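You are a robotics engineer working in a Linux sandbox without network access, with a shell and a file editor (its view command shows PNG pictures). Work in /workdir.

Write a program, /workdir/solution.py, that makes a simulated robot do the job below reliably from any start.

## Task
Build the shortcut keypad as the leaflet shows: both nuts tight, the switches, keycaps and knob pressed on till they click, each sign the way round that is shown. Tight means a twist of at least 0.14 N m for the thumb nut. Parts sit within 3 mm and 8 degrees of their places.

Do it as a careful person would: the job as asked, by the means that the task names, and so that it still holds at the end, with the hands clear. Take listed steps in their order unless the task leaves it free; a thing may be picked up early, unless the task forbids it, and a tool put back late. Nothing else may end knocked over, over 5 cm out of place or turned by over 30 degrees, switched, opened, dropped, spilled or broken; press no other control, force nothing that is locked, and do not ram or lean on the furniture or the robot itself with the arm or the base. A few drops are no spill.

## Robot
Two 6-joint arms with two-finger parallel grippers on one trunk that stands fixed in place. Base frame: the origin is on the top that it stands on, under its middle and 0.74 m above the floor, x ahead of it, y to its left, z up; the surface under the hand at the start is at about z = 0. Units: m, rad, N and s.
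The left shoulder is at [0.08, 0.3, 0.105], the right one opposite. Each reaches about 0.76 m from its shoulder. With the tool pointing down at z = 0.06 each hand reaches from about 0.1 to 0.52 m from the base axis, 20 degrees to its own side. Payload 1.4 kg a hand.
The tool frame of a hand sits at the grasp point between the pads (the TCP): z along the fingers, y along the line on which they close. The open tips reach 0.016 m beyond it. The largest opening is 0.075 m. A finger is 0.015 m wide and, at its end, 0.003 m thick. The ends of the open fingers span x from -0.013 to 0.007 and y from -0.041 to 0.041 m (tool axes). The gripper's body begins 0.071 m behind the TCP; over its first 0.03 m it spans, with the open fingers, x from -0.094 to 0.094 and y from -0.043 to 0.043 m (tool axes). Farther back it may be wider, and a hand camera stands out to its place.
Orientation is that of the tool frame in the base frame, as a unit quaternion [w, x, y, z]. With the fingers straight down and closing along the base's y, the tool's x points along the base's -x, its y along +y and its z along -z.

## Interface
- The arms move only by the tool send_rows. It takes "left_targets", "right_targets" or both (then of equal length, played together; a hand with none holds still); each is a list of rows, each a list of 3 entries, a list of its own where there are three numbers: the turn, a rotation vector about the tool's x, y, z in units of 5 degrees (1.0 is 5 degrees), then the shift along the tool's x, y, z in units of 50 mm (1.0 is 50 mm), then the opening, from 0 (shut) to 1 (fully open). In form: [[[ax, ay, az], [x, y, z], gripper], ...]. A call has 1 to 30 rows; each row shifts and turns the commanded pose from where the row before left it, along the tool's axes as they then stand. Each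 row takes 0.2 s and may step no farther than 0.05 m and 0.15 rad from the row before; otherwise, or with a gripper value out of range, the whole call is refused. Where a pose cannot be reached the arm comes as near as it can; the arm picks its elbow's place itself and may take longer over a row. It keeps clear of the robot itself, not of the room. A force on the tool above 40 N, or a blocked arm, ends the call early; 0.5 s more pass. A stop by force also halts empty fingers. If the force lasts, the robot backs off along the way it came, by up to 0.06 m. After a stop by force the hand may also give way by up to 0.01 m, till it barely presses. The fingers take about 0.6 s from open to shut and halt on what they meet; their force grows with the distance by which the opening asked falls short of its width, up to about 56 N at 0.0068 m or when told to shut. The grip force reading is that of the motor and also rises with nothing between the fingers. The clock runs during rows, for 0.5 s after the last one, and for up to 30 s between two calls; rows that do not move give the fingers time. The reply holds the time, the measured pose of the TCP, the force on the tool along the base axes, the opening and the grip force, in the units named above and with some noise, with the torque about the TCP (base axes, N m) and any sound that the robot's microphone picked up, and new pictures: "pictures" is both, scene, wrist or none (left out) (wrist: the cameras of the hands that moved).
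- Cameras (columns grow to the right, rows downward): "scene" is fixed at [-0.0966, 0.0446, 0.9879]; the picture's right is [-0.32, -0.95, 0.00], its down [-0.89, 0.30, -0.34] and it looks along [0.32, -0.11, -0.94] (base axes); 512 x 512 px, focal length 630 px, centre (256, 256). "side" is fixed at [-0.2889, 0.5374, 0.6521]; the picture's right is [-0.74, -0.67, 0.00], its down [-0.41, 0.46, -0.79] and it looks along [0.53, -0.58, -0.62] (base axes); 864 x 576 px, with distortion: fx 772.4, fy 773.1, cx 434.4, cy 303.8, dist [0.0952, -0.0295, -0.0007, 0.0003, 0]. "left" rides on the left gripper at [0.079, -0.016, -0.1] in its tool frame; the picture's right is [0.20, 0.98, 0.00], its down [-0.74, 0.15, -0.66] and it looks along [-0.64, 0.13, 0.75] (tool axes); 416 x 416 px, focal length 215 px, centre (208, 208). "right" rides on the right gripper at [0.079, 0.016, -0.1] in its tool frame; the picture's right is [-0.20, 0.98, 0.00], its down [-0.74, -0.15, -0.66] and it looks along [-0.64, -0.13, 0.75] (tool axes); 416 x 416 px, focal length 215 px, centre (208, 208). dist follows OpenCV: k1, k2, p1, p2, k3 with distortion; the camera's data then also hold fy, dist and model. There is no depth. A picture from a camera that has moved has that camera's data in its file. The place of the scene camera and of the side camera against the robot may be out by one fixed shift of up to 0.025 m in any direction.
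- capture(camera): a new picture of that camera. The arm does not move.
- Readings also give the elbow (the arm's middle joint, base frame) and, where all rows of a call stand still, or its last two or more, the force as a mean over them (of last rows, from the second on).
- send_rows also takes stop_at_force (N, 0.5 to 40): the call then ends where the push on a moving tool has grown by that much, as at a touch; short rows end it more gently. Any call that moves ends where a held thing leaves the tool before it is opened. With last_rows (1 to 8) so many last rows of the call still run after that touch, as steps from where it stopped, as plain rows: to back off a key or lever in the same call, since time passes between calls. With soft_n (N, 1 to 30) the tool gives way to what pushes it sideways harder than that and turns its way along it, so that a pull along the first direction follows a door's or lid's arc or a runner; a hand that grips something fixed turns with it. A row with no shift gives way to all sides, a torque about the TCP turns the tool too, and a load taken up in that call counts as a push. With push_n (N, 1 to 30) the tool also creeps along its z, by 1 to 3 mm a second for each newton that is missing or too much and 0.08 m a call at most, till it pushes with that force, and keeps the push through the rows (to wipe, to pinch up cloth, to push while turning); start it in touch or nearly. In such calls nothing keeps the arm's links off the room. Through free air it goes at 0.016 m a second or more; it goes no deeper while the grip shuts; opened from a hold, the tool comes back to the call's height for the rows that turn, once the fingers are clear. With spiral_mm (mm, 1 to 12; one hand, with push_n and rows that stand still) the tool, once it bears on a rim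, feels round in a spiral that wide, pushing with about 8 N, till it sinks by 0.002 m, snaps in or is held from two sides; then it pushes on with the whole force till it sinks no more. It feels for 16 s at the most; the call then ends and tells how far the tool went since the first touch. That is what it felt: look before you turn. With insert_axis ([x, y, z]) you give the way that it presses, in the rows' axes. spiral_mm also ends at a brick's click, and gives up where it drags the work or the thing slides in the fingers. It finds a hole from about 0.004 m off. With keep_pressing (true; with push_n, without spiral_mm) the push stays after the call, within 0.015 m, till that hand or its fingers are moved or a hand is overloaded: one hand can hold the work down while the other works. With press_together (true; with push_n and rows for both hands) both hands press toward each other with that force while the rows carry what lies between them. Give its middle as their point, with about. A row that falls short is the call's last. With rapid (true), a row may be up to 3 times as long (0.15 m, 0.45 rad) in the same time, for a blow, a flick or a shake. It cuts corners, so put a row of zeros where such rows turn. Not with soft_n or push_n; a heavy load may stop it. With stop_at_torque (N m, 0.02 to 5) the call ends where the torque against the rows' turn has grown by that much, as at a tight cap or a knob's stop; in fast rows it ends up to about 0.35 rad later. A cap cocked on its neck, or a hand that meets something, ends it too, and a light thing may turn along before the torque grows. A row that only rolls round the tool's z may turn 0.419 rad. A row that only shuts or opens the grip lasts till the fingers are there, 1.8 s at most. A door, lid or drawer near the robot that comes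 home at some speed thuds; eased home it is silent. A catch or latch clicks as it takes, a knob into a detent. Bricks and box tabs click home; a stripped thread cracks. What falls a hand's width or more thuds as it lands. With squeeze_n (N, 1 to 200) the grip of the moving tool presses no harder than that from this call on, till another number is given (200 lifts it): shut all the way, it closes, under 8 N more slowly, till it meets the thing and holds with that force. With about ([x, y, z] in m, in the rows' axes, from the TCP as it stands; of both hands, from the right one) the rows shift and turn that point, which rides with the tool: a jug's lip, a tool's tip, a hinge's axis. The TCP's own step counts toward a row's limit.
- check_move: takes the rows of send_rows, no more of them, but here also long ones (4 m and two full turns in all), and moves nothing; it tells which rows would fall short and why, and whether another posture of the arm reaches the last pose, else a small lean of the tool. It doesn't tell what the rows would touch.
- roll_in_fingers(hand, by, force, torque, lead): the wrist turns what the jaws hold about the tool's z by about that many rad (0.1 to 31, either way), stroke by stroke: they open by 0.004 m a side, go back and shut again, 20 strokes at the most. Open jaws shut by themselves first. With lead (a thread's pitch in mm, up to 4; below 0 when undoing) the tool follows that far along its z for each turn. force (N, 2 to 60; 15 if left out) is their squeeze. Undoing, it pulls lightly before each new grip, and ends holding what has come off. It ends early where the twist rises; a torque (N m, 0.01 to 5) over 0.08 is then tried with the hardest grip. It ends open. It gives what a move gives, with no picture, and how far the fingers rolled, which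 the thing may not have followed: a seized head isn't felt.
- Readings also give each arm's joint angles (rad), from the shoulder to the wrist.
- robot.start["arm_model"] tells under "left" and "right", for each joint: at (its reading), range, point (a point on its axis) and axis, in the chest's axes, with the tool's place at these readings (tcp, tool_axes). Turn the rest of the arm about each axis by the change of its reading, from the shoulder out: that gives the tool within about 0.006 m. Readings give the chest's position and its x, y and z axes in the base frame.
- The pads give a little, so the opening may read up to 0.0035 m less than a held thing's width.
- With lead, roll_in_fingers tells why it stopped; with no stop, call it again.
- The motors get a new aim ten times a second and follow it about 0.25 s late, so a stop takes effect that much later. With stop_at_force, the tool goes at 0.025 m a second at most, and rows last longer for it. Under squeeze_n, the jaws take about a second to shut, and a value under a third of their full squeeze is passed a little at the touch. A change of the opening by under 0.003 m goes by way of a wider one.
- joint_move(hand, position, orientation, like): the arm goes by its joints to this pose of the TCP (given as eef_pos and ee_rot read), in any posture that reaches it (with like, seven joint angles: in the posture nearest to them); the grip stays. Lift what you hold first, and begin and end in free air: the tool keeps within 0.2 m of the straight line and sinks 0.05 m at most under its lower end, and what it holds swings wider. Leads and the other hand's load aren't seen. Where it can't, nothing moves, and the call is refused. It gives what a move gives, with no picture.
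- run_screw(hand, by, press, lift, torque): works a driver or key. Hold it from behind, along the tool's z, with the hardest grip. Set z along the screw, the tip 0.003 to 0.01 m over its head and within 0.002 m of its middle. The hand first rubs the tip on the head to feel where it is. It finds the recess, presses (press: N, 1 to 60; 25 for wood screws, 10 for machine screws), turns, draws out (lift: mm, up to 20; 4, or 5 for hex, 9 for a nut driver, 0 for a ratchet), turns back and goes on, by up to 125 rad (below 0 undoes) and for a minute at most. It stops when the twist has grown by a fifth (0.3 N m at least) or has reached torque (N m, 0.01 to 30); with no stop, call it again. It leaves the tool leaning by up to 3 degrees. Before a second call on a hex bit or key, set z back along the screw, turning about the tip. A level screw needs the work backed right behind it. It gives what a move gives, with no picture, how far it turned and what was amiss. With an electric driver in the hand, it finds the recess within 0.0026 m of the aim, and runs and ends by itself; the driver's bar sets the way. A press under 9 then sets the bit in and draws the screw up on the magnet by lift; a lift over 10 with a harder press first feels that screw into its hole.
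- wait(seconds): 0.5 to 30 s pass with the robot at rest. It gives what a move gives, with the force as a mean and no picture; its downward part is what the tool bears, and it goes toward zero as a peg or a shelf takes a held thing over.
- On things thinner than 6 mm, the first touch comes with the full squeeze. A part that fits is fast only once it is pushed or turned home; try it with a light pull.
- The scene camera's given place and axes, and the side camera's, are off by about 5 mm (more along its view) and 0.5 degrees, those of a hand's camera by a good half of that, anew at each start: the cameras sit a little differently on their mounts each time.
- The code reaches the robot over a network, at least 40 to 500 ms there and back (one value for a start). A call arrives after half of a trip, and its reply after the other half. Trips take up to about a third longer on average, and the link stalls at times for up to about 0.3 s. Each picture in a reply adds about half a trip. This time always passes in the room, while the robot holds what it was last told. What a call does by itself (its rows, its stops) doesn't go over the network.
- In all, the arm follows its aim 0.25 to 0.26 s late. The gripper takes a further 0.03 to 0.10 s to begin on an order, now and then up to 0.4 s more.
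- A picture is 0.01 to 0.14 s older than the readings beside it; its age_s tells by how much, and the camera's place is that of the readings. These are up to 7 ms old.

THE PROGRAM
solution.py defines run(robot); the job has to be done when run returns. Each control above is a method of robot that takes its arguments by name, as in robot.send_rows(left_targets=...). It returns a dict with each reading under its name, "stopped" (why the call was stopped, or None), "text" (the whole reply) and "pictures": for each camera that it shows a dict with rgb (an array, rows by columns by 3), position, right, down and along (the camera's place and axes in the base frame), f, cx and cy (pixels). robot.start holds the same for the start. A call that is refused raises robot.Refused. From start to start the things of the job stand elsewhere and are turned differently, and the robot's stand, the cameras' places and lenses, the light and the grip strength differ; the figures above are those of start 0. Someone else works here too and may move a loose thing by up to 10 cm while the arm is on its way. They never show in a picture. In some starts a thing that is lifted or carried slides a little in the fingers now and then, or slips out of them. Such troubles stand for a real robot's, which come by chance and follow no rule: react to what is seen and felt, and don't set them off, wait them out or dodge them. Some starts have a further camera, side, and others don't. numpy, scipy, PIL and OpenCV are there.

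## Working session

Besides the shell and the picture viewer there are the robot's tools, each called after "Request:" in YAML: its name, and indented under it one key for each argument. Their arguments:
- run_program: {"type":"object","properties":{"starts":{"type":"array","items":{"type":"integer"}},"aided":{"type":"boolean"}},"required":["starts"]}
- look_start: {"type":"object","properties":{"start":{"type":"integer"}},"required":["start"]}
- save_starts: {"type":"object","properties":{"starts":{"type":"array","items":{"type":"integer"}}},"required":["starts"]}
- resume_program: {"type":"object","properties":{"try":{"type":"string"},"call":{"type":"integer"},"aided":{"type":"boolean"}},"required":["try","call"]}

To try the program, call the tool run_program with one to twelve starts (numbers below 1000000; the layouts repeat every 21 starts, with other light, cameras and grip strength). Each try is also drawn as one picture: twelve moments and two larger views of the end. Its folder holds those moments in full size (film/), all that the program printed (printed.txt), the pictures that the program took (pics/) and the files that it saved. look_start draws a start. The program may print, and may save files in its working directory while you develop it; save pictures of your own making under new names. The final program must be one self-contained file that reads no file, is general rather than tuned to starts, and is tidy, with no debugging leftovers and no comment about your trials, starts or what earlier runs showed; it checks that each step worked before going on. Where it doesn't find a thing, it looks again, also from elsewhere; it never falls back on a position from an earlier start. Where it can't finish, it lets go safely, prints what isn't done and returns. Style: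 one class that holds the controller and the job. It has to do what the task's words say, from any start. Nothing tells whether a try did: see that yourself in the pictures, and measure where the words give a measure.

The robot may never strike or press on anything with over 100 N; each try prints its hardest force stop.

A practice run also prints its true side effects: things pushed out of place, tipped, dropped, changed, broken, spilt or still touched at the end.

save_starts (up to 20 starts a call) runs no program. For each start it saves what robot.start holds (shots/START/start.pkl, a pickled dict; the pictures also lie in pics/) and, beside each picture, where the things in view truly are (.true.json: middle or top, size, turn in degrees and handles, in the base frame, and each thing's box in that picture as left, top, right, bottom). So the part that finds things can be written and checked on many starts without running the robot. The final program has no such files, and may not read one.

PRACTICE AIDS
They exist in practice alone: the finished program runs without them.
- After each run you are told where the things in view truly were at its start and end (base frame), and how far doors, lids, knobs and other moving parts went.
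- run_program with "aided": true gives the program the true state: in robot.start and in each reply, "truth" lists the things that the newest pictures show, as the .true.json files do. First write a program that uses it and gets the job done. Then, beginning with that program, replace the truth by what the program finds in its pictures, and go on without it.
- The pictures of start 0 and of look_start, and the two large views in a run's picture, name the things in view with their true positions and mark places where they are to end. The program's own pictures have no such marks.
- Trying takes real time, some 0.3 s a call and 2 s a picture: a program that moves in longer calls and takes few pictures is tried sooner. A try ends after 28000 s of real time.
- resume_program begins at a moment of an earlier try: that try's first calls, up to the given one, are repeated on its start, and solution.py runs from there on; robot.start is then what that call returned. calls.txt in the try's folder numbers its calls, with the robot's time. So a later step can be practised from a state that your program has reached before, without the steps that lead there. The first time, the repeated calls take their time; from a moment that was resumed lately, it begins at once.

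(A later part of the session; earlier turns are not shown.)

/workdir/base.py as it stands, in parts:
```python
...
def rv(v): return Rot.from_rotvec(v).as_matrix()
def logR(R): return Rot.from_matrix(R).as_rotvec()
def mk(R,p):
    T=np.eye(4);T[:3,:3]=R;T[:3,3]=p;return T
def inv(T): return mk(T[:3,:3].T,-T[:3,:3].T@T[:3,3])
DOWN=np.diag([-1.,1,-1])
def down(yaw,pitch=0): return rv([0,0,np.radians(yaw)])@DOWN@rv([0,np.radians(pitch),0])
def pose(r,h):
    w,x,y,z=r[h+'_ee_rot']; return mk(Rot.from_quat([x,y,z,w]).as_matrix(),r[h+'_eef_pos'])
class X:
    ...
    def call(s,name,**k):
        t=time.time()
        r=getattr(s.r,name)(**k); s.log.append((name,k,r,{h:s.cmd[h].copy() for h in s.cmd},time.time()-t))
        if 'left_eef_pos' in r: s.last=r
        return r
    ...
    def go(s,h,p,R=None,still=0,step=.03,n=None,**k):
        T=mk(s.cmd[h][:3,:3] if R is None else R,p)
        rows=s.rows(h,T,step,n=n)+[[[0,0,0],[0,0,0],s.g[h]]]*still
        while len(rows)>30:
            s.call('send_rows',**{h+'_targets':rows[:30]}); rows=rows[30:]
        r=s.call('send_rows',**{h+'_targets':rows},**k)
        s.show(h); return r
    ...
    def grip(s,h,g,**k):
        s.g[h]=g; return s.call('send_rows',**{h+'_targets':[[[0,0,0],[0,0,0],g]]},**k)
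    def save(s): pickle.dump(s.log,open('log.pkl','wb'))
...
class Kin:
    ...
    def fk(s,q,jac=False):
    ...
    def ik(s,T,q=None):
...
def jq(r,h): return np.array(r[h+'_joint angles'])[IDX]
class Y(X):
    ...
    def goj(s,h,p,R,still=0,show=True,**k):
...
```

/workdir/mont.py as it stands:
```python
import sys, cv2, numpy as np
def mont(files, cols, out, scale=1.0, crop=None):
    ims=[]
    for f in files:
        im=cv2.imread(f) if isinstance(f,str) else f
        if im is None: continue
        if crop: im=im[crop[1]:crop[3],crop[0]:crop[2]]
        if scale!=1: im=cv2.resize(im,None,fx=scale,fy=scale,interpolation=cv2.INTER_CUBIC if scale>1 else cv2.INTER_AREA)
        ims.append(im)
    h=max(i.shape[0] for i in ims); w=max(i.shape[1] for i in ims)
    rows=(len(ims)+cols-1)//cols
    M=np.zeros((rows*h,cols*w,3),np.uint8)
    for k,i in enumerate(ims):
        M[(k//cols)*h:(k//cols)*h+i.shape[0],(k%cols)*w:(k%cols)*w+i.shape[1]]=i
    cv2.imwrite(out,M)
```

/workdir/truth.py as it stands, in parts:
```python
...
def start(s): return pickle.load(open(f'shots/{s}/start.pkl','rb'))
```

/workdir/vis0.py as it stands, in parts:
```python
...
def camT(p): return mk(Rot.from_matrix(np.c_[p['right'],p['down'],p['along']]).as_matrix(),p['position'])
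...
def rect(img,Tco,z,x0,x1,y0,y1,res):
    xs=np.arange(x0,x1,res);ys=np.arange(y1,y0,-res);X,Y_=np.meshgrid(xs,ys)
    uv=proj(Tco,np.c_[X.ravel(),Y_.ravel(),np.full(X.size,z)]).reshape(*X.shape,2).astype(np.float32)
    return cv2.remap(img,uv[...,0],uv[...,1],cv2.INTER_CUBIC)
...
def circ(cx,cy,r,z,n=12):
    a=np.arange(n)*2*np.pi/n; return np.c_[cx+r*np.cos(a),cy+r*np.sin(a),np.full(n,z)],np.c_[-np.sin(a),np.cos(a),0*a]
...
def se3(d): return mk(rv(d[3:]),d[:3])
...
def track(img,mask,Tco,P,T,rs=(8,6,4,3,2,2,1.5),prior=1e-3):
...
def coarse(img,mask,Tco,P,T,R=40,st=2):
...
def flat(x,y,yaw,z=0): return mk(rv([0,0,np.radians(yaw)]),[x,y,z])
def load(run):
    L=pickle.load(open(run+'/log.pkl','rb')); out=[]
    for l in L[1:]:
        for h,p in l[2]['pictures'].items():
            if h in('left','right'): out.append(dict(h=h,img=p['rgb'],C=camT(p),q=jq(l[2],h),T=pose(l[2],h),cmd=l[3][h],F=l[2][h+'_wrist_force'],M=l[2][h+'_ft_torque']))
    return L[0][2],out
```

View /workdir/view/a.png

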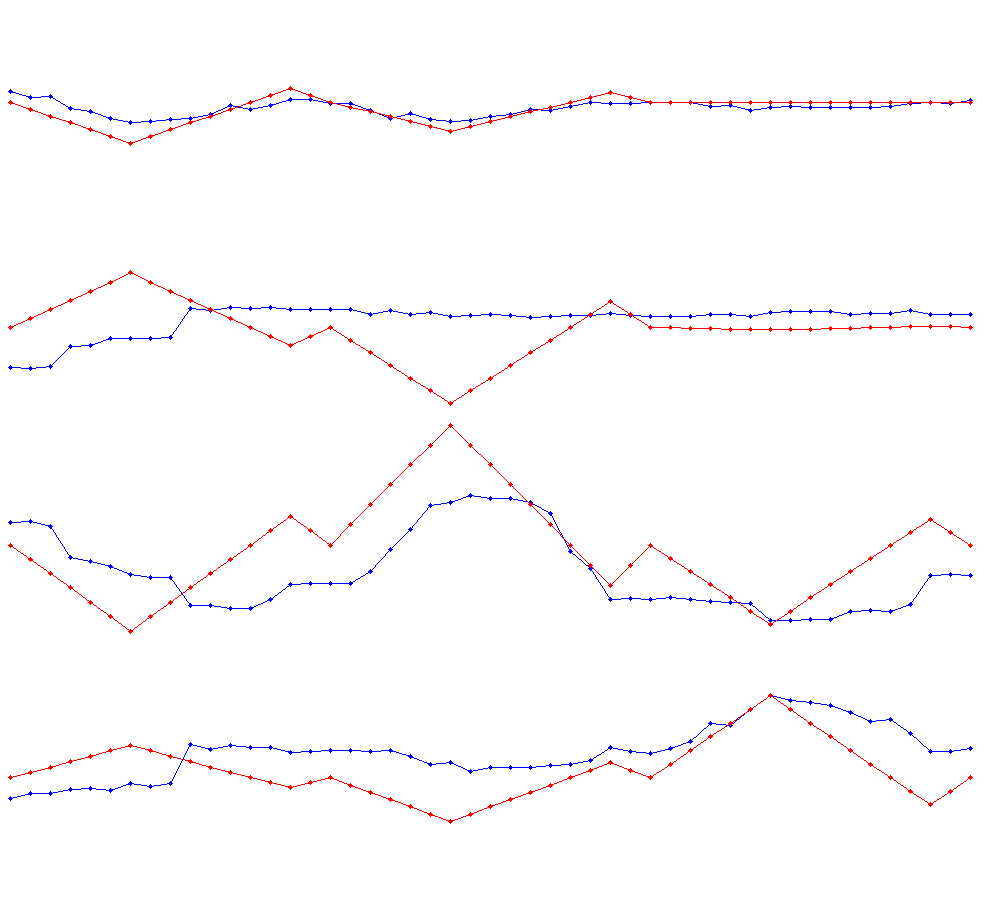

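```bash
cd /workdir; cat > calib0.py <<'E'
from vis0 import *
from scipy.optimize import least_squares
def tau(K,q):
    T,J,A,P=K.fk(q,True)
    com=[(1.3,(P[1]+P[2])/2,1),(1.2,(P[2]+P[3])/2,2),(.4,P[3],3),(.4,P[4],4),(.7,T[:3,3]-.12*T[:3,2]-.04*T[:3,0],5)]
    return np.array([sum(A[j]@np.cross(c-P[j],[0,0,-9.81*m]) for m,c,k in com if k>=j) for j in range(6)])
def tool(K,z,q): return se3(z[18:24])@K.fk(q+z[:6]+z[12:18]*tau(K,q))
if __name__=='__main__':
  am,V0,masks=pickle.load(open('runs/004_start0/cal.pkl','rb'));out={}
  for h in('left','right'):
    K=Kin({'arm_model':am},h)
    V=[v for v in V0[:30]+V0[79:109] if v['h']==h and v['n']>200 and v['n']>.75*v['nv']]
    X0=np.mean([inv(v['T'])@v['C'] for v in V],0);X0=mk(Rot.from_matrix(X0[:3,:3]).as_matrix(),X0[:3,3])
    for v in V: v['q']=K.ik(v['C']@inv(X0),v['q']);v['qc']=K.ik(v['cmd'],v['q']);v['tau']=tau(K,v['q'])
    def res(z):
        o=[]
        for v in V:
            M=se3(z[18:24])@K.fk(v['q']+z[:6]+z[12:18]*v['tau']+z[24:30]*np.tanh((v['qc']-v['q'])/.002))@X0@se3(z[6:12]);aim=inv(v['Ct'])@np.r_[.33,-.05,.01,1];o.append(np.r_[((M-v['Ct'])@aim)[:3]*1e3,np.degrees(logR(M[:3,:3]@v['Ct'][:3,:3].T))*2])
        return np.r_[np.ravel(o),z/np.r_[[.1]*6,[.002]*3,[.005]*3,[.001,.001,.001,.02,.02,.001],[.01]*3,[.003]*3,[.003]*6]*.3]
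    z=least_squares(res,np.zeros(30),loss='soft_l1',f_scale=.5).x;out[h]=(z,X0@se3(z[6:12]));print((z*1e3).round(1))
  pickle.dump(out,open('cal0.pkl','wb'))
E
python3 calib0.py
cat > dev.py <<'E'
import sys; sys.path.insert(0,'/workdir')
from calib0 import *
CAL=pickle.load(open('/workdir/cal0.pkl','rb'))
class Z(Y):
    def show(s,h): pass
    def q(s,h): return s.k[h].ik(pose(s.last,h),jq(s.last,h))
    def true(s,h): return tool(s.k[h],CAL[h][0],s.q(h))
    def read_for(s,h,T):
        K=s.k[h];M=T.copy()
        for i in range(5):
            q=K.ik(M);A=tool(K,CAL[h][0],q);M=mk(T[:3,:3]@A[:3,:3].T@M[:3,:3],M[:3,3]+T[:3,3]-A[:3,3])
        return M
    def say(s,h,tag=''):
        T=s.true(h);r=s.last
        print(tag,len(s.log)-1,(T[:3,3]*1e3).round(1),'lag',((s.cmd[h]-pose(r,h))[:3,3]*1e3).round(1),'F',r[h+'_wrist_force'],'gap',r[h+'_finger_gap'],r[h+'_finger_force'],r['stopped'],[(k,v) for k,v in r.items() if k not in s.r.start and k not in('truth',) and 'mean' not in k and 'allow' not in k])
    def to(s,h,p,R,tol=.0004,**k):
        M=s.read_for(h,mk(R,p))
        if np.linalg.norm(M[:3,3]-s.cmd[h][:3,3])>.06 or np.linalg.norm(logR(M[:3,:3].T@s.cmd[h][:3,:3]))>.3: s.goj(h,M[:3,3],M[:3,:3])
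        else: s.go(h,M[:3,3],M[:3,:3],step=.01)
        for i in range(10):
            A=pose(s.last,h);e=M[:3,3]-A[:3,3]
            if np.linalg.norm(e)<tol: break
            s.go(h,s.cmd[h][:3,3]+e,rv(.5*logR(M[:3,:3]@A[:3,:3].T))@s.cmd[h][:3,:3])
        s.say(h,'to i%d e%.1f'%(i,np.linalg.norm(e)*1e3))
    def pic(s,*cams):
        for c in cams: s.call('capture',camera=c)
    def sync(s,h): s.cmd[h]=pose(s.last,h)
    def rel(s,h,d,**k):
        s.go(h,s.cmd[h][:3,3]+d,**k)
    def still(s,h,n,**k):
        return s.call('send_rows',**{h+'_targets':[[[0,0,0],[0,0,0],s.g[h]]]*n},**k)
def truth(robot,name,i=0): return [t for t in robot.start['truth'] if t['name'].startswith(name)][i]
E
cat > solution.py <<'E'
import sys; sys.path.insert(0,'/workdir')
from dev import *
def run(robot):
    x=Z(robot); h='left'
    try:
        x.g[h]=.8
        R=down(-90)
        x.to(h,[.297,-.03,.07],R,.002); x.pic(h)
        x.goj('right',[.22,-.22,.06],down(60,-35)); x.pic('right')
        x.to(h,[.297,-.03,.035],R); x.pic(h,'right')
        x.to(h,[.297,-.03,.024],R); x.pic(h,'right')
        x.grip(h,0,squeeze_n=25); x.say(h,'grip'); x.pic(h,'right')
        x.to(h,[.297,-.03,.07],R,.002); x.pic(h,'right')
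        R=down(-92)
        x.to(h,[.2107,0.001,.07],R); x.pic(h,'right','scene')
        x.to(h,[.2107,0.001,.056],R); x.pic(h,'right')
    finally: x.save()
E
```

```text
[ 11.    2.5  -1.7  29.6  12.5   0.4  -2.1  -1.8   0.2   6.1  -0.7   1.3
   0.    0.6   0.   17.8  29.7   0.   11.9   1.6  -4.8   1.6 -13.   -0.3
  -3.1  -0.7  -0.   -0.6  -1.6  -1.1]
[-15.    0.6   6.9 -62.6 -56.6  40.5  -1.2   1.2   1.1  -3.8  -2.9  -1.
   0.    0.8  -0.1  10.1  29.4   0.  -12.3  -5.7  -0.   -3.8 -12.   -0.3
  -2.7  -0.3  -0.5  -0.5  -0.9  -0.6]
```

Request:
run_program:
  starts: [0]

```text
start 0: the program ran to its end; ended at 49 s after 58 calls; force stops 0; side effects: none; picture: runs/005_start0/film.png
truly, at the start (base frame, m): keypad base middle [0.202, -0.019, 0.019], turned -92.0 degrees; circuit board middle [0.297, -0.05, 0.019], turned -90.0 degrees; switch plate middle [0.371, -0.051, 0.012], turned -85.0 degrees; thumb nut middle [0.233, 0.14, 0.007], turned -83.0 degrees; thumb nut middle [0.014, 0.071, 0.007], turned 162.0 degrees; red key switch middle [0.007, 0.189, 0.008], turned -52.0 degrees; blue key switch middle [0.358, 0.239, 0.008], turned 14.0 degrees; yellow key switch middle [0.068, 0.091, 0.008], turned -13.0 degrees; green key switch middle [0.037, 0.137, 0.008], turned -5.0 degrees; brown key switch middle [0.084, 0.023, 0.008], turned -74.0 degrees; teal keycap middle [0.093, -0.043, 0.006], turned 22.0 degrees; orange keycap middle [0.052, -0.096, 0.006], turned -179.0 degrees; purple keycap middle [0.203, -0.235, 0.006], turned 2.0 degrees; pink keycap middle [0.155, -0.318, 0.006], turned 169.0 degrees; cream keycap middle [0.202, -0.295, 0.006], turned 50.0 degrees; knurled knob middle [0.401, -0.263, 0.009], turned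 60.0 degrees
truly, at the end (base frame, m): keypad base middle [0.202, -0.019, 0.019], turned -92.0 degrees; circuit board middle [0.297, -0.05, 0.019], turned -90.0 degrees; switch plate middle [0.371, -0.051, 0.012], turned -85.0 degrees; thumb nut middle [0.233, 0.14, 0.007], turned -83.0 degrees; thumb nut middle [0.014, 0.071, 0.007], turned 162.0 degrees; red key switch middle [0.007, 0.189, 0.008], turned -52.0 degrees; blue key switch middle [0.358, 0.239, 0.008], turned 14.0 degrees; yellow key switch middle [0.068, 0.091, 0.008], turned -13.0 degrees; green key switch middle [0.037, 0.137, 0.008], turned -5.0 degrees; brown key switch middle [0.084, 0.023, 0.008], turned -74.0 degrees; teal keycap middle [0.093, -0.043, 0.006], turned 22.0 degrees; orange keycap middle [0.052, -0.096, 0.006], turned -179.0 degrees; purple keycap middle [0.203, -0.235, 0.006], turned 2.0 degrees; pink keycap middle [0.155, -0.318, 0.006], turned 169.0 degrees; cream keycap middle [0.202, -0.295, 0.006], turned 50.0 degrees; knurled knob middle [0.401, -0.263, 0.009], turned 60.0 degrees
to i1 e1.4 2 [295.7 -30.   70.4] lag [ 2.6 -2.4 -2.6] F [-1.2, 1.7, -0.1] gap 0.0602 0.1 None []
to i9 e34.7 16 [297.  -31.1  69.6] lag [  -3.2    7.2 -381.2] F [-1.0, 1.6, -0.7] gap 0.0602 0.0 None [('left hand out of reach, approached as far as the arm can', 'row 1 (row 1: the arm would meet the other arm; short by 0.017 m and 0.0 rad)')]
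to i9 e48.2 29 [302.1 -39.   71. ] lag [ -65.2   99.7 -554.7] F [0.3, -1.1, -0.2] gap 0.0602 0.1 None [('left hand out of reach, approached as far as the arm can', 'row 1 (row 1: the arm would meet the other arm; short by 0.024 m and 0.0 rad)')]
grip 32 [302.2 -38.9  71.1] lag [ -65.4   99.6 -554.8] F [0.1, -1.1, -0.2] gap 0.0 0.1 None []
to i2 e0.8 37 [297.8 -29.7  70.1] lag [-22.   34.2 -29. ] F [2.5, -3.7, 0.3] gap 0.0 0.0 None []
to i5 e0.2 45 [210.6   0.9  70.1] lag [-20.6  31.3 -31.6] F [-0.2, 1.3, -0.7] gap 0.0 0.0 None []
to i7 e0.4 56 [210.6   1.3  55.9] lag [-21.3  31.9 -29. ] F [0.1, 0.0, -0.4] gap 0.0 0.0 None []
```

```bash
cd /workdir; ls runs/005_start0/pics/*.png | xargs -n1 basename | tr '\n' ' '; python3 -c "
from mont import *
import glob
fs=sorted(glob.glob('runs/005_start0/pics/*right.png'))
fl=sorted(glob.glob('runs/005_start0/pics/*left.png'))
mont([fs[2],fs[-1],fl[-1],sorted(glob.glob('runs/005_start0/pics/*scene.png'))[-1]],2,'view/a.png',1.2)
"
```

```text
000_left.png 000_right.png 000_scene.png 000_side.png 003_left.png 006_right.png 019_left.png 020_right.png 034_left.png 035_right.png 038_left.png 039_right.png 043_left.png 044_right.png 052_left.png 053_right.png 054_scene.png 064_left.png 065_right.png 
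```

View /workdir/view/a.png

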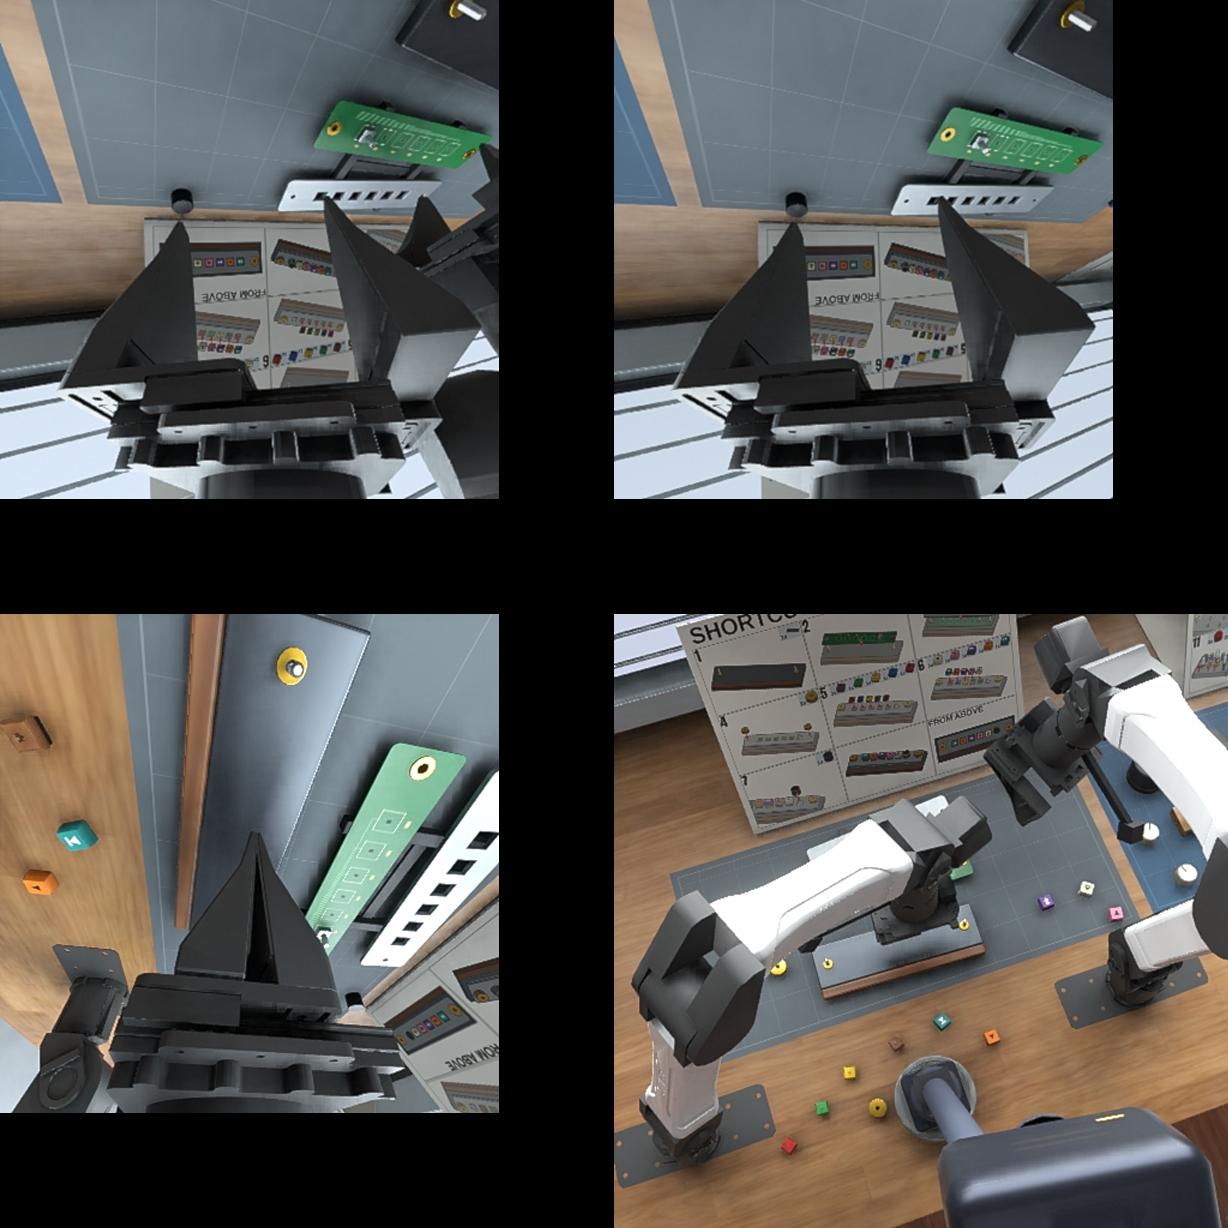

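```bash
cd /workdir; cat > solution.py <<'E'
import sys; sys.path.insert(0,'/workdir')
from dev import *
def run(robot):
    x=Z(robot); h='left'
    try:
        x.g[h]=.8
        R=down(-90)
        x.to(h,[.297,-.03,.07],R,.002); x.pic(h)
        x.to(h,[.297,-.03,.035],R); x.pic(h)
        x.to(h,[.297,-.03,.024],R); x.pic(h)
        x.grip(h,0,squeeze_n=25); x.say(h,'grip'); x.pic(h,'side')
        x.to(h,[.297,-.03,.07],R,.002); x.pic(h)
        R=down(-92)
        x.to(h,[.2107,0.001,.07],R); x.pic(h)
        x.to(h,[.2107,0.001,.056],R); x.pic(h,'side')
    finally: x.save()
E
```

```text
(no output)
```

Request:
run_program:
  starts: [0]

```text
start 0: the program ran to its end; ended at 43 s after 49 calls; force stops 0; side effects: kp board is still touched; picture: runs/006_start0/film.png
truly, at the start (base frame, m): keypad base middle [0.202, -0.019, 0.019], turned -92.0 degrees; circuit board middle [0.297, -0.05, 0.019], turned -90.0 degrees; switch plate middle [0.371, -0.051, 0.012], turned -85.0 degrees; thumb nut middle [0.233, 0.14, 0.007], turned -83.0 degrees; thumb nut middle [0.014, 0.071, 0.007], turned 162.0 degrees; red key switch middle [0.007, 0.189, 0.008], turned -52.0 degrees; blue key switch middle [0.358, 0.239, 0.008], turned 14.0 degrees; yellow key switch middle [0.068, 0.091, 0.008], turned -13.0 degrees; green key switch middle [0.037, 0.137, 0.008], turned -5.0 degrees; brown key switch middle [0.084, 0.023, 0.008], turned -74.0 degrees; teal keycap middle [0.093, -0.043, 0.006], turned 22.0 degrees; orange keycap middle [0.052, -0.096, 0.006], turned -179.0 degrees; purple keycap middle [0.203, -0.235, 0.006], turned 2.0 degrees; pink keycap middle [0.155, -0.318, 0.006], turned 169.0 degrees; cream keycap middle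 [0.202, -0.295, 0.006], turned 50.0 degrees; knurled knob middle [0.401, -0.263, 0.009], turned 60.0 degrees
truly, at the end (base frame, m): keypad base middle [0.202, -0.019, 0.019], turned -92.0 degrees; circuit board middle [0.209, -0.019, 0.05], turned -92.0 degrees; switch plate middle [0.371, -0.051, 0.012], turned -85.0 degrees; thumb nut middle [0.233, 0.14, 0.007], turned -83.0 degrees; thumb nut middle [0.014, 0.071, 0.007], turned 162.0 degrees; red key switch middle [0.007, 0.189, 0.008], turned -52.0 degrees; blue key switch middle [0.358, 0.239, 0.008], turned 14.0 degrees; yellow key switch middle [0.068, 0.091, 0.008], turned -13.0 degrees; green key switch middle [0.037, 0.137, 0.008], turned -5.0 degrees; brown key switch middle [0.084, 0.023, 0.008], turned -74.0 degrees; teal keycap middle [0.093, -0.043, 0.006], turned 22.0 degrees; orange keycap middle [0.052, -0.096, 0.006], turned -179.0 degrees; purple keycap middle [0.203, -0.235, 0.006], turned 2.0 degrees; pink keycap middle [0.155, -0.318, 0.006], turned 169.0 degrees; cream keycap middle [0.202, -0.295, 0.006], turned 50.0 degrees; knurled knob middle [0.401, -0.263, 0.009], turned 60.0 degrees
to i1 e0.8 2 [296.6 -30.4  69.5] lag [ 2.1 -1.5 -2.2] F [-0.9, 1.2, 0.0] gap 0.0602 0.1 None []
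to i9 e0.9 14 [296.5 -30.   34.1] lag [ 1.2  1.  -0.7] F [0.6, -1.6, -0.8] gap 0.0602 0.0 None []
to i6 e0.2 22 [297.1 -30.   24.1] lag [ 0.1  2.1 -5.2] F [-0.7, 0.4, 0.2] gap 0.0602 0.0 None []
grip 24 [297.1 -30.   24. ] lag [ 0.1  2.1 -5. ] F [-0.4, -0.3, 1.2] gap 0.043 20.4 None []
to i1 e1.5 28 [297.8 -30.8  70.9] lag [0.  0.3 3.4] F [0.3, -2.7, -0.5] gap 0.043 21.0 None []
to i5 e0.3 35 [210.4   0.9  70.1] lag [ 1.6 -1.6  6.4] F [-0.2, -0.3, 0.9] gap 0.043 20.6 None []
to i9 e1.0 47 [210.6   1.4  55.4] lag [0.2 0.3 1.3] F [0.4, 0.6, -0.4] gap 0.043 21.5 None []
```

```bash
cd /workdir; cat > last.py <<'E'
import sys,glob
from mont import *
# usage: last.py run cam idxs cols scale [crop]
run=sorted(glob.glob('runs/*'))[-1] if sys.argv[1]=='-' else glob.glob('runs/'+sys.argv[1])[0]
fs=[f for f in sorted(glob.glob(run+'/pics/*.png')) if any(f.endswith(c+'.png') for c in sys.argv[2].split(','))]
sel=eval('np.array(fs)[%s]'%sys.argv[3]);print(run,len(fs),[f.split('/')[-1] for f in sel])
mont([str(f) for f in sel],int(sys.argv[4]),'view/a.png',float(sys.argv[5]),eval(sys.argv[6]) if len(sys.argv)>6 else None)
E
python3 last.py - left 2: 3 1.2 "(60,0,380,330)"
```

```text
runs/006_start0 8 ['017_left.png', '026_left.png', '029_left.png', '033_left.png', '041_left.png', '055_left.png']
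```

View /workdir/view/a.png

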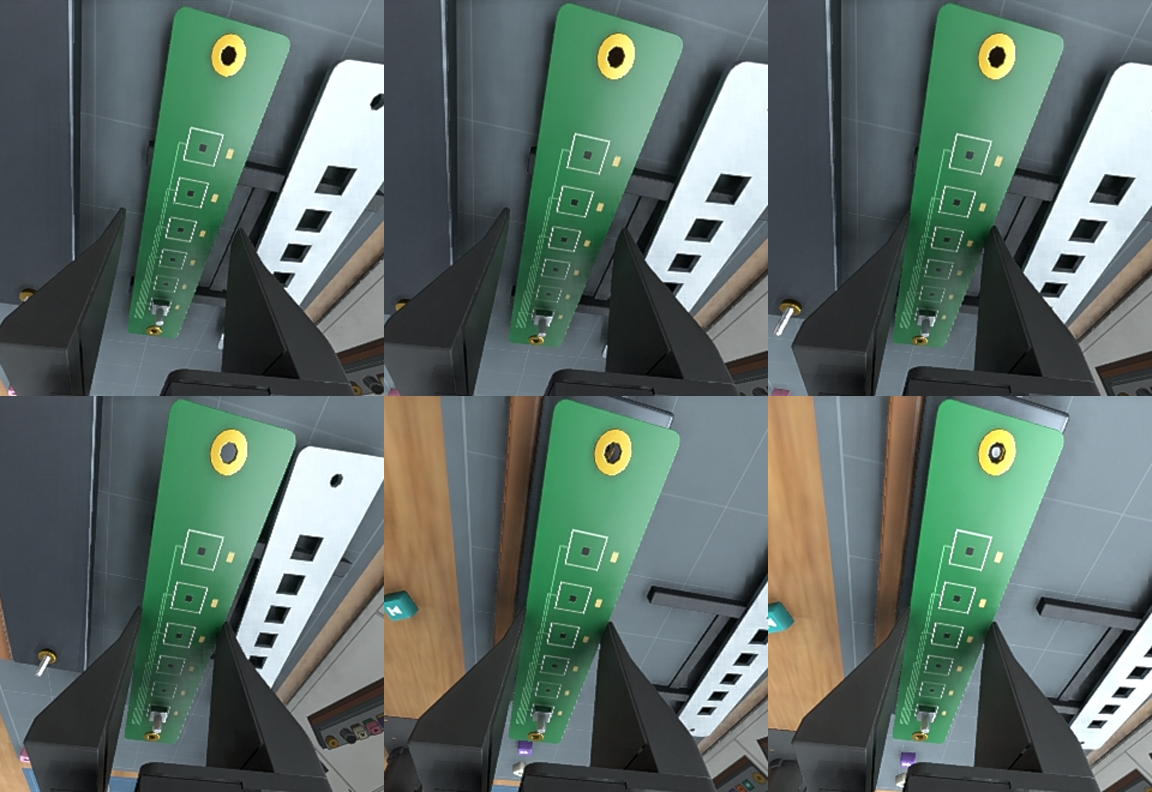

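```bash
cd /workdir; cat >> dev.py <<'E'
def resumed(robot,run,call):
    L=pickle.load(open(glob.glob('/workdir/runs/'+run)[0]+'/log.pkl','rb'))
    if 'arm_model' not in robot.start: robot.start['arm_model']=L[0][2]['arm_model']
    x=Z(robot); x.log=L[:call+1]; x.cmd=L[call][3]
    for l in L[1:call+1]:
        for h in x.g:
            if h+'_targets' in l[1]: x.g[h]=l[1][h+'_targets'][-1][2]
    return x
import glob
E
cat > solution.py <<'E'
import sys; sys.path.insert(0,'/workdir')
from dev import *
def run(robot):
    x=resumed(robot,'006_*',49); h='left'
    try:
        R=down(-92)
        for i in range(4):
            x.rel(h,[0,0,-.007],step=.002,stop_at_force=8); x.say(h,'down'); x.pic(h)
            if x.last['stopped']: break
        x.pic('side')
        x.grip(h,.72); x.say(h,'open'); x.sync(h)
        x.rel(h,[0,0,.04]); x.say(h,'up'); x.pic(h,'side')
        R=down(-85)
        x.g[h]=.82
        x.to(h,[.3693,-.031,.06],R,.002); x.pic(h)
        x.to(h,[.3693,-.031,.024],R,.001); x.pic(h)
        x.grip(h,0,squeeze_n=25); x.say(h,'grip')
        x.to(h,[.3693,-.031,.07],R,.002); x.pic(h)
        R=down(-92)
        x.to(h,[.2107,0.001,.07],R); x.pic(h)
        x.to(h,[.2107,0.001,.056],R); x.pic(h)
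    finally: x.save()
E
```

```text
(no output)
```

Request:
resume_program:
  try: "runs/006_start0"
  call: 49

```text
start 0: the program ran to its end; ended at 77 s after 41 calls; force stops 0; side effects: kp plate is still touched; picture: runs/007_start0/film.png
truly, at the start (base frame, m): keypad base middle [0.202, -0.019, 0.019], turned -92.0 degrees; circuit board middle [0.297, -0.05, 0.019], turned -90.0 degrees; switch plate middle [0.371, -0.051, 0.012], turned -85.0 degrees; thumb nut middle [0.233, 0.14, 0.007], turned -83.0 degrees; thumb nut middle [0.014, 0.071, 0.007], turned 162.0 degrees; red key switch middle [0.007, 0.189, 0.008], turned -52.0 degrees; blue key switch middle [0.358, 0.239, 0.008], turned 14.0 degrees; yellow key switch middle [0.068, 0.091, 0.008], turned -13.0 degrees; green key switch middle [0.037, 0.137, 0.008], turned -5.0 degrees; brown key switch middle [0.084, 0.023, 0.008], turned -74.0 degrees; teal keycap middle [0.093, -0.043, 0.006], turned 22.0 degrees; orange keycap middle [0.052, -0.096, 0.006], turned -179.0 degrees; purple keycap middle [0.203, -0.235, 0.006], turned 2.0 degrees; pink keycap middle [0.155, -0.318, 0.006], turned 169.0 degrees; cream keycap middle [0.202, -0.295, 0.006], turned 50.0 degrees; knurled knob middle [0.401, -0.263, 0.009], turned 60.0 degrees
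truly, at the end (base frame, m): keypad base middle [0.202, -0.019, 0.019], turned -92.0 degrees; circuit board middle [0.231, -0.018, 0.024], turned -80.0 degrees; switch plate middle [0.21, -0.021, 0.047], turned -91.0 degrees; thumb nut middle [0.233, 0.14, 0.007], turned -83.0 degrees; thumb nut middle [0.014, 0.071, 0.007], turned 162.0 degrees; red key switch middle [0.007, 0.189, 0.008], turned -52.0 degrees; blue key switch middle [0.358, 0.239, 0.008], turned 14.0 degrees; yellow key switch middle [0.068, 0.091, 0.008], turned -13.0 degrees; green key switch middle [0.037, 0.137, 0.008], turned -5.0 degrees; brown key switch middle [0.084, 0.023, 0.008], turned -74.0 degrees; teal keycap middle [0.093, -0.043, 0.006], turned 22.0 degrees; orange keycap middle [0.052, -0.096, 0.006], turned -179.0 degrees; purple keycap middle [0.203, -0.235, 0.006], turned 2.0 degrees; pink keycap middle [0.155, -0.318, 0.006], turned 169.0 degrees; cream keycap middle [0.202, -0.295, 0.006], turned 50.0 degrees; knurled knob middle [0.401, -0.263, 0.009], turned 60.0 degrees
down 50 [211.1   1.5  53.1] lag [-0.3  0.3 -3.4] F [-0.7, 1.0, 0.1] gap 0.0274 0.0 stopped in row 4 (left hand): the held thing left the tool; the commanded pose is now the measured one [('stopped in row 4 (left hand)', 'the held thing left the tool; the commanded pose is now the measured one')]
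open 53 [210.5   0.9  53.3] lag [ 0.3  0.9 -3.6] F [0.2, -0.6, -0.7] gap 0.0535 0.1 None []
up 54 [210.5   2.3  86.1] lag [-0.3 -1.8  7.3] F [-0.7, 2.0, -0.2] gap 0.0535 0.1 None []
to i1 e1.3 58 [368.8 -30.9  61.2] lag [ 0.9  0.9 -5.3] F [-2.4, 2.0, -1.2] gap 0.0619 0.1 None []
to i8 e0.6 68 [369.5 -31.2  24.5] lag [1.1 0.7 2.3] F [0.6, -1.4, 0.2] gap 0.0619 0.0 None []
grip 70 [369.2 -30.2  22. ] lag [ 1.5 -0.3  4.9] F [-0.2, 0.2, 0.1] gap 0.0476 22.0 None []
to i0 e0.9 71 [368.6 -31.3  70.5] lag [ 0.6  0.3 -0.5] F [-1.0, 1.5, -2.5] gap 0.0476 22.1 None []
to i9 e1.6 83 [210.7   0.4  70.9] lag [ 0.5 -1.4  6. ] F [-0.6, 0.9, -1.6] gap 0.0476 21.8 None []
to i4 e0.2 89 [210.5   0.9  55.9] lag [-0.1  1.  -2.1] F [-0.8, 0.1, 0.7] gap 0.0476 22.0 None []
```

```bash
cd /workdir; python3 last.py - left 1: 4 1 "(60,0,380,330)"
```

```text
runs/007_start0 7 ['064_left.png', '068_left.png', '080_left.png', '084_left.png', '098_left.png', '104_left.png']
```

View /workdir/view/a.png

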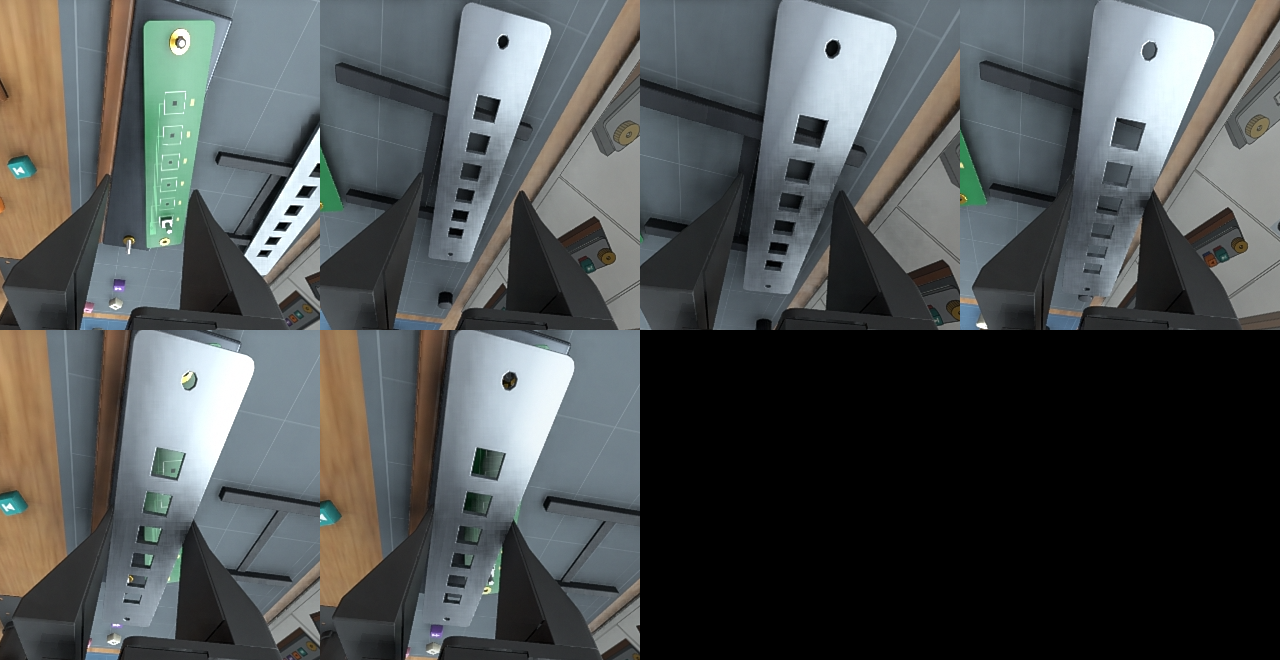

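```bash
cd /workdir; ls runs/007_start0/pics/*.png | xargs -n1 basename | tr '\n' ' '; cat > t5.py <<'E'
from calib0 import *
import sys
from mont import mont
np.set_printoptions(linewidth=200,suppress=True)
CAL=pickle.load(open('cal0.pkl','rb'))
st,V=load('runs/007_start0');K=Kin(st,'left');z,Xc=CAL['left']
xs=np.arange(-.06,.061,.024)
plate=cat([box(0,0,.214,.048,0,.005)]+[box(x,0,.0144,.0144,0,.001) for x in xs]+[circ(x,0,.0028,0,8) for x in(-.095,.095)])
board=cat([box(0,0,.21,.044,0,.004)]+[box(x,.013,.0045,.003,0) for x in xs]+[box(x,0,.003,.003,0) for x in xs[:5]]+[circ(x,0,.0065,0.001,12) for x in(-.095,.095)])
mask=np.ones((416,416),bool)
for i,v in enumerate(V):
    if i<2 or i in (7,8,9): continue
    mod=board if i<9 else plate
    T=tool(K,z,K.ik(v['T'],v['q']));G=mk(DOWN,[-.02,0,.012])
    img=v['img'].astype(np.float32)
    b=max((track(img,mask,M,*mod) for M in coarse(img,mask,inv(Xc)@G,*mod)),key=lambda o:o[1]);G=Xc@b[0];W=T@G
    print(i,int(b[1]),'inhand',(G[:3,3]*1e3).round(1),np.degrees(logR(G[:3,:3]@DOWN.T)).round(2),'holes',(W@[-.095,0,0,1]*1e3).round(1)[:3],(W@[.095,0,0,1]*1e3).round(1)[:3])
mont([V[6]['img'][...,::-1],V[7]['img'][...,::-1],cv2.resize(cv2.imread(sorted(__import__('glob').glob('runs/006_start0/pics/*side.png'))[-1])[200:400,320:560],(500,416),interpolation=cv2.INTER_CUBIC)],3,'view/a.png')
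E
python3 t5.py
```

```text
057_side.png 059_left.png 060_side.png 064_left.png 065_side.png 068_left.png 080_left.png 084_left.png 098_left.png 104_left.png Traceback (most recent call last):
  File "/workdir/t5.py", line 6, in <module>
    st,V=load('runs/007_start0');K=Kin(st,'left');z,Xc=CAL['left']
         ~~~~^^^^^^^^^^^^^^^^^^^
  File "/workdir/vis0.py", line 67, in load
    if h in('left','right'): out.append(dict(h=h,img=p['rgb'],C=camT(p),q=jq(l[2],h),T=pose(l[2],h),cmd=l[3][h],F=l[2][h+'_wrist_force'],M=l[2][h+'_ft_torque']))
                                                                          ~~^^^^^^^^
  File "/workdir/base.py", line 69, in jq
    def jq(r,h): return np.array(r[h+'_joint angles'])[IDX]
                                 ~^^^^^^^^^^^^^^^^^^^
KeyError: 'left_joint angles'
```

View /workdir/view/a.png

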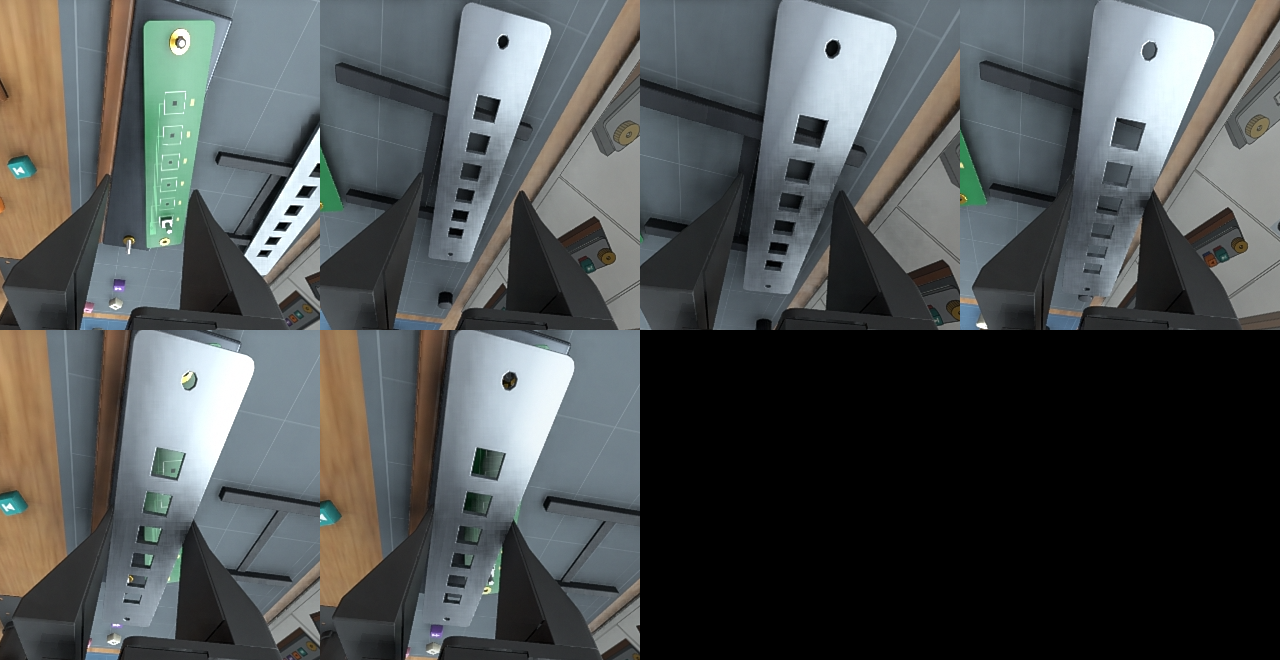

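```bash
cd /workdir; python3 - <<'E'
s=open('vis0.py').read()
i=s.index('def load(run)')
s=s[:i]+'''def load(run):
    L=pickle.load(open(run+'/log.pkl','rb')); out=[]; r=L[0][2]
    for n,l in enumerate(L):
        if n==0: continue
        if 'left_eef_pos' in l[2]: r=l[2]
        for h,p in l[2]['pictures'].items():
            if h in('left','right'): out.append(dict(h=h,call=n,img=p['rgb'],C=camT(p),q=jq(r,h),T=pose(r,h),cmd=l[3][h],gap=r[h+'_finger_gap'],F=r[h+'_wrist_force']))
    return L[0][2],out
'''
open('vis0.py','w').write(s)
E
sed -i 's/if i<2 or i in (7,8,9): continue/if i<2 or i in (7,8,9): continue/' t5.py; python3 t5.py
```

```text
2 188 inhand [-19.5   0.5  12.7] [0.69 0.18 0.32] holes [298.3  45.4  11.7] [ 296.9 -144.6   11.4]
3 182 inhand [-19.7  -0.1  12.5] [0.68 0.05 0.04] holes [297.   45.3  11.5] [ 297.1 -144.7   11.4]
4 183 inhand [-19.8  -0.   12.6] [0.41 0.08 0.06] holes [297.8  44.4  58.6] [ 297.8 -145.6   57.8]
5 186 inhand [-19.7  -0.1  12.3] [2.49 0.32 0.11] holes [213.   76.2  58.5] [ 206.3 -113.7   56.9]
6 192 inhand [-19.7  -0.1  12.4] [2.26 0.33 0.11] holes [213.1  76.7  43.9] [ 206.5 -113.2   42. ]
10 240 inhand [-20.    1.2   9.7] [ 0.63  0.04 -0.28] holes [364.   43.7  14.7] [ 380.7 -145.6   15.1]
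11 209 inhand [-20.8   0.2   7.4] [ 0.56 -0.06 -0.57] holes [361.7  42.5  62.6] [ 379.6 -146.7   63.9]
12 212 inhand [-20.8   0.2   7.5] [-0.16 -0.13 -0.51] holes [212.6  74.6  63.1] [ 207.7 -115.3   63.8]
13 225 inhand [-20.8   0.2   7.4] [ 0.35 -0.13 -0.52] holes [212.5  75.   48.1] [ 207.5 -114.9   49.1]
```

View /workdir/view/a.png

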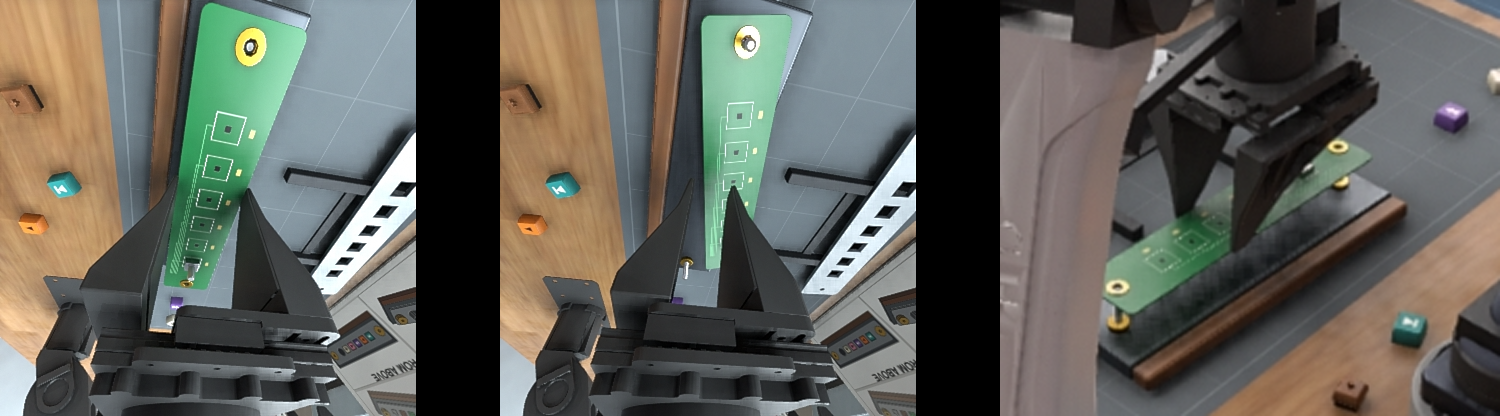

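```bash
cd /workdir; cat > t6.py <<'E'
from vis0 import *
from mont import mont
am,V0,masks=pickle.load(open('runs/004_start0/cal.pkl','rb'));st,V=load('runs/004_start0')
U=[]
for a,b in list(zip(V0,V))[:30]+list(zip(V0,V))[79:109]:
    if a['n']>200 and a['n']>.75*a['nv']: a['img']=b['img'];U.append(a)
pickle.dump((U,masks),open('views0.pkl','wb'))
O=flat(.202,-.019,-92)
def med(z,box_,res,O=O):
    S=[]
    for v in U:
        im=v['img'].astype(np.float32);im[~masks[v['h']]]=np.nan;im[:2]=im[-2:]=im[:,:2]=im[:,-2:]=np.nan
        r=rect(im,inv(v['Ct'])@O,z,*box_,res);r[r.sum(2)==0]=np.nan;S.append(r)
    return np.nan_to_num(np.nanmedian(S,0)).clip(0,255).astype(np.uint8)[...,::-1]
mont([med(z,(-.125,.125,-.045,.045),.00033333) for z in(0,.008,.012,.015)],2,'view/a.png')
E
python3 t6.py 2>/dev/null
```

```text
(no output)
```

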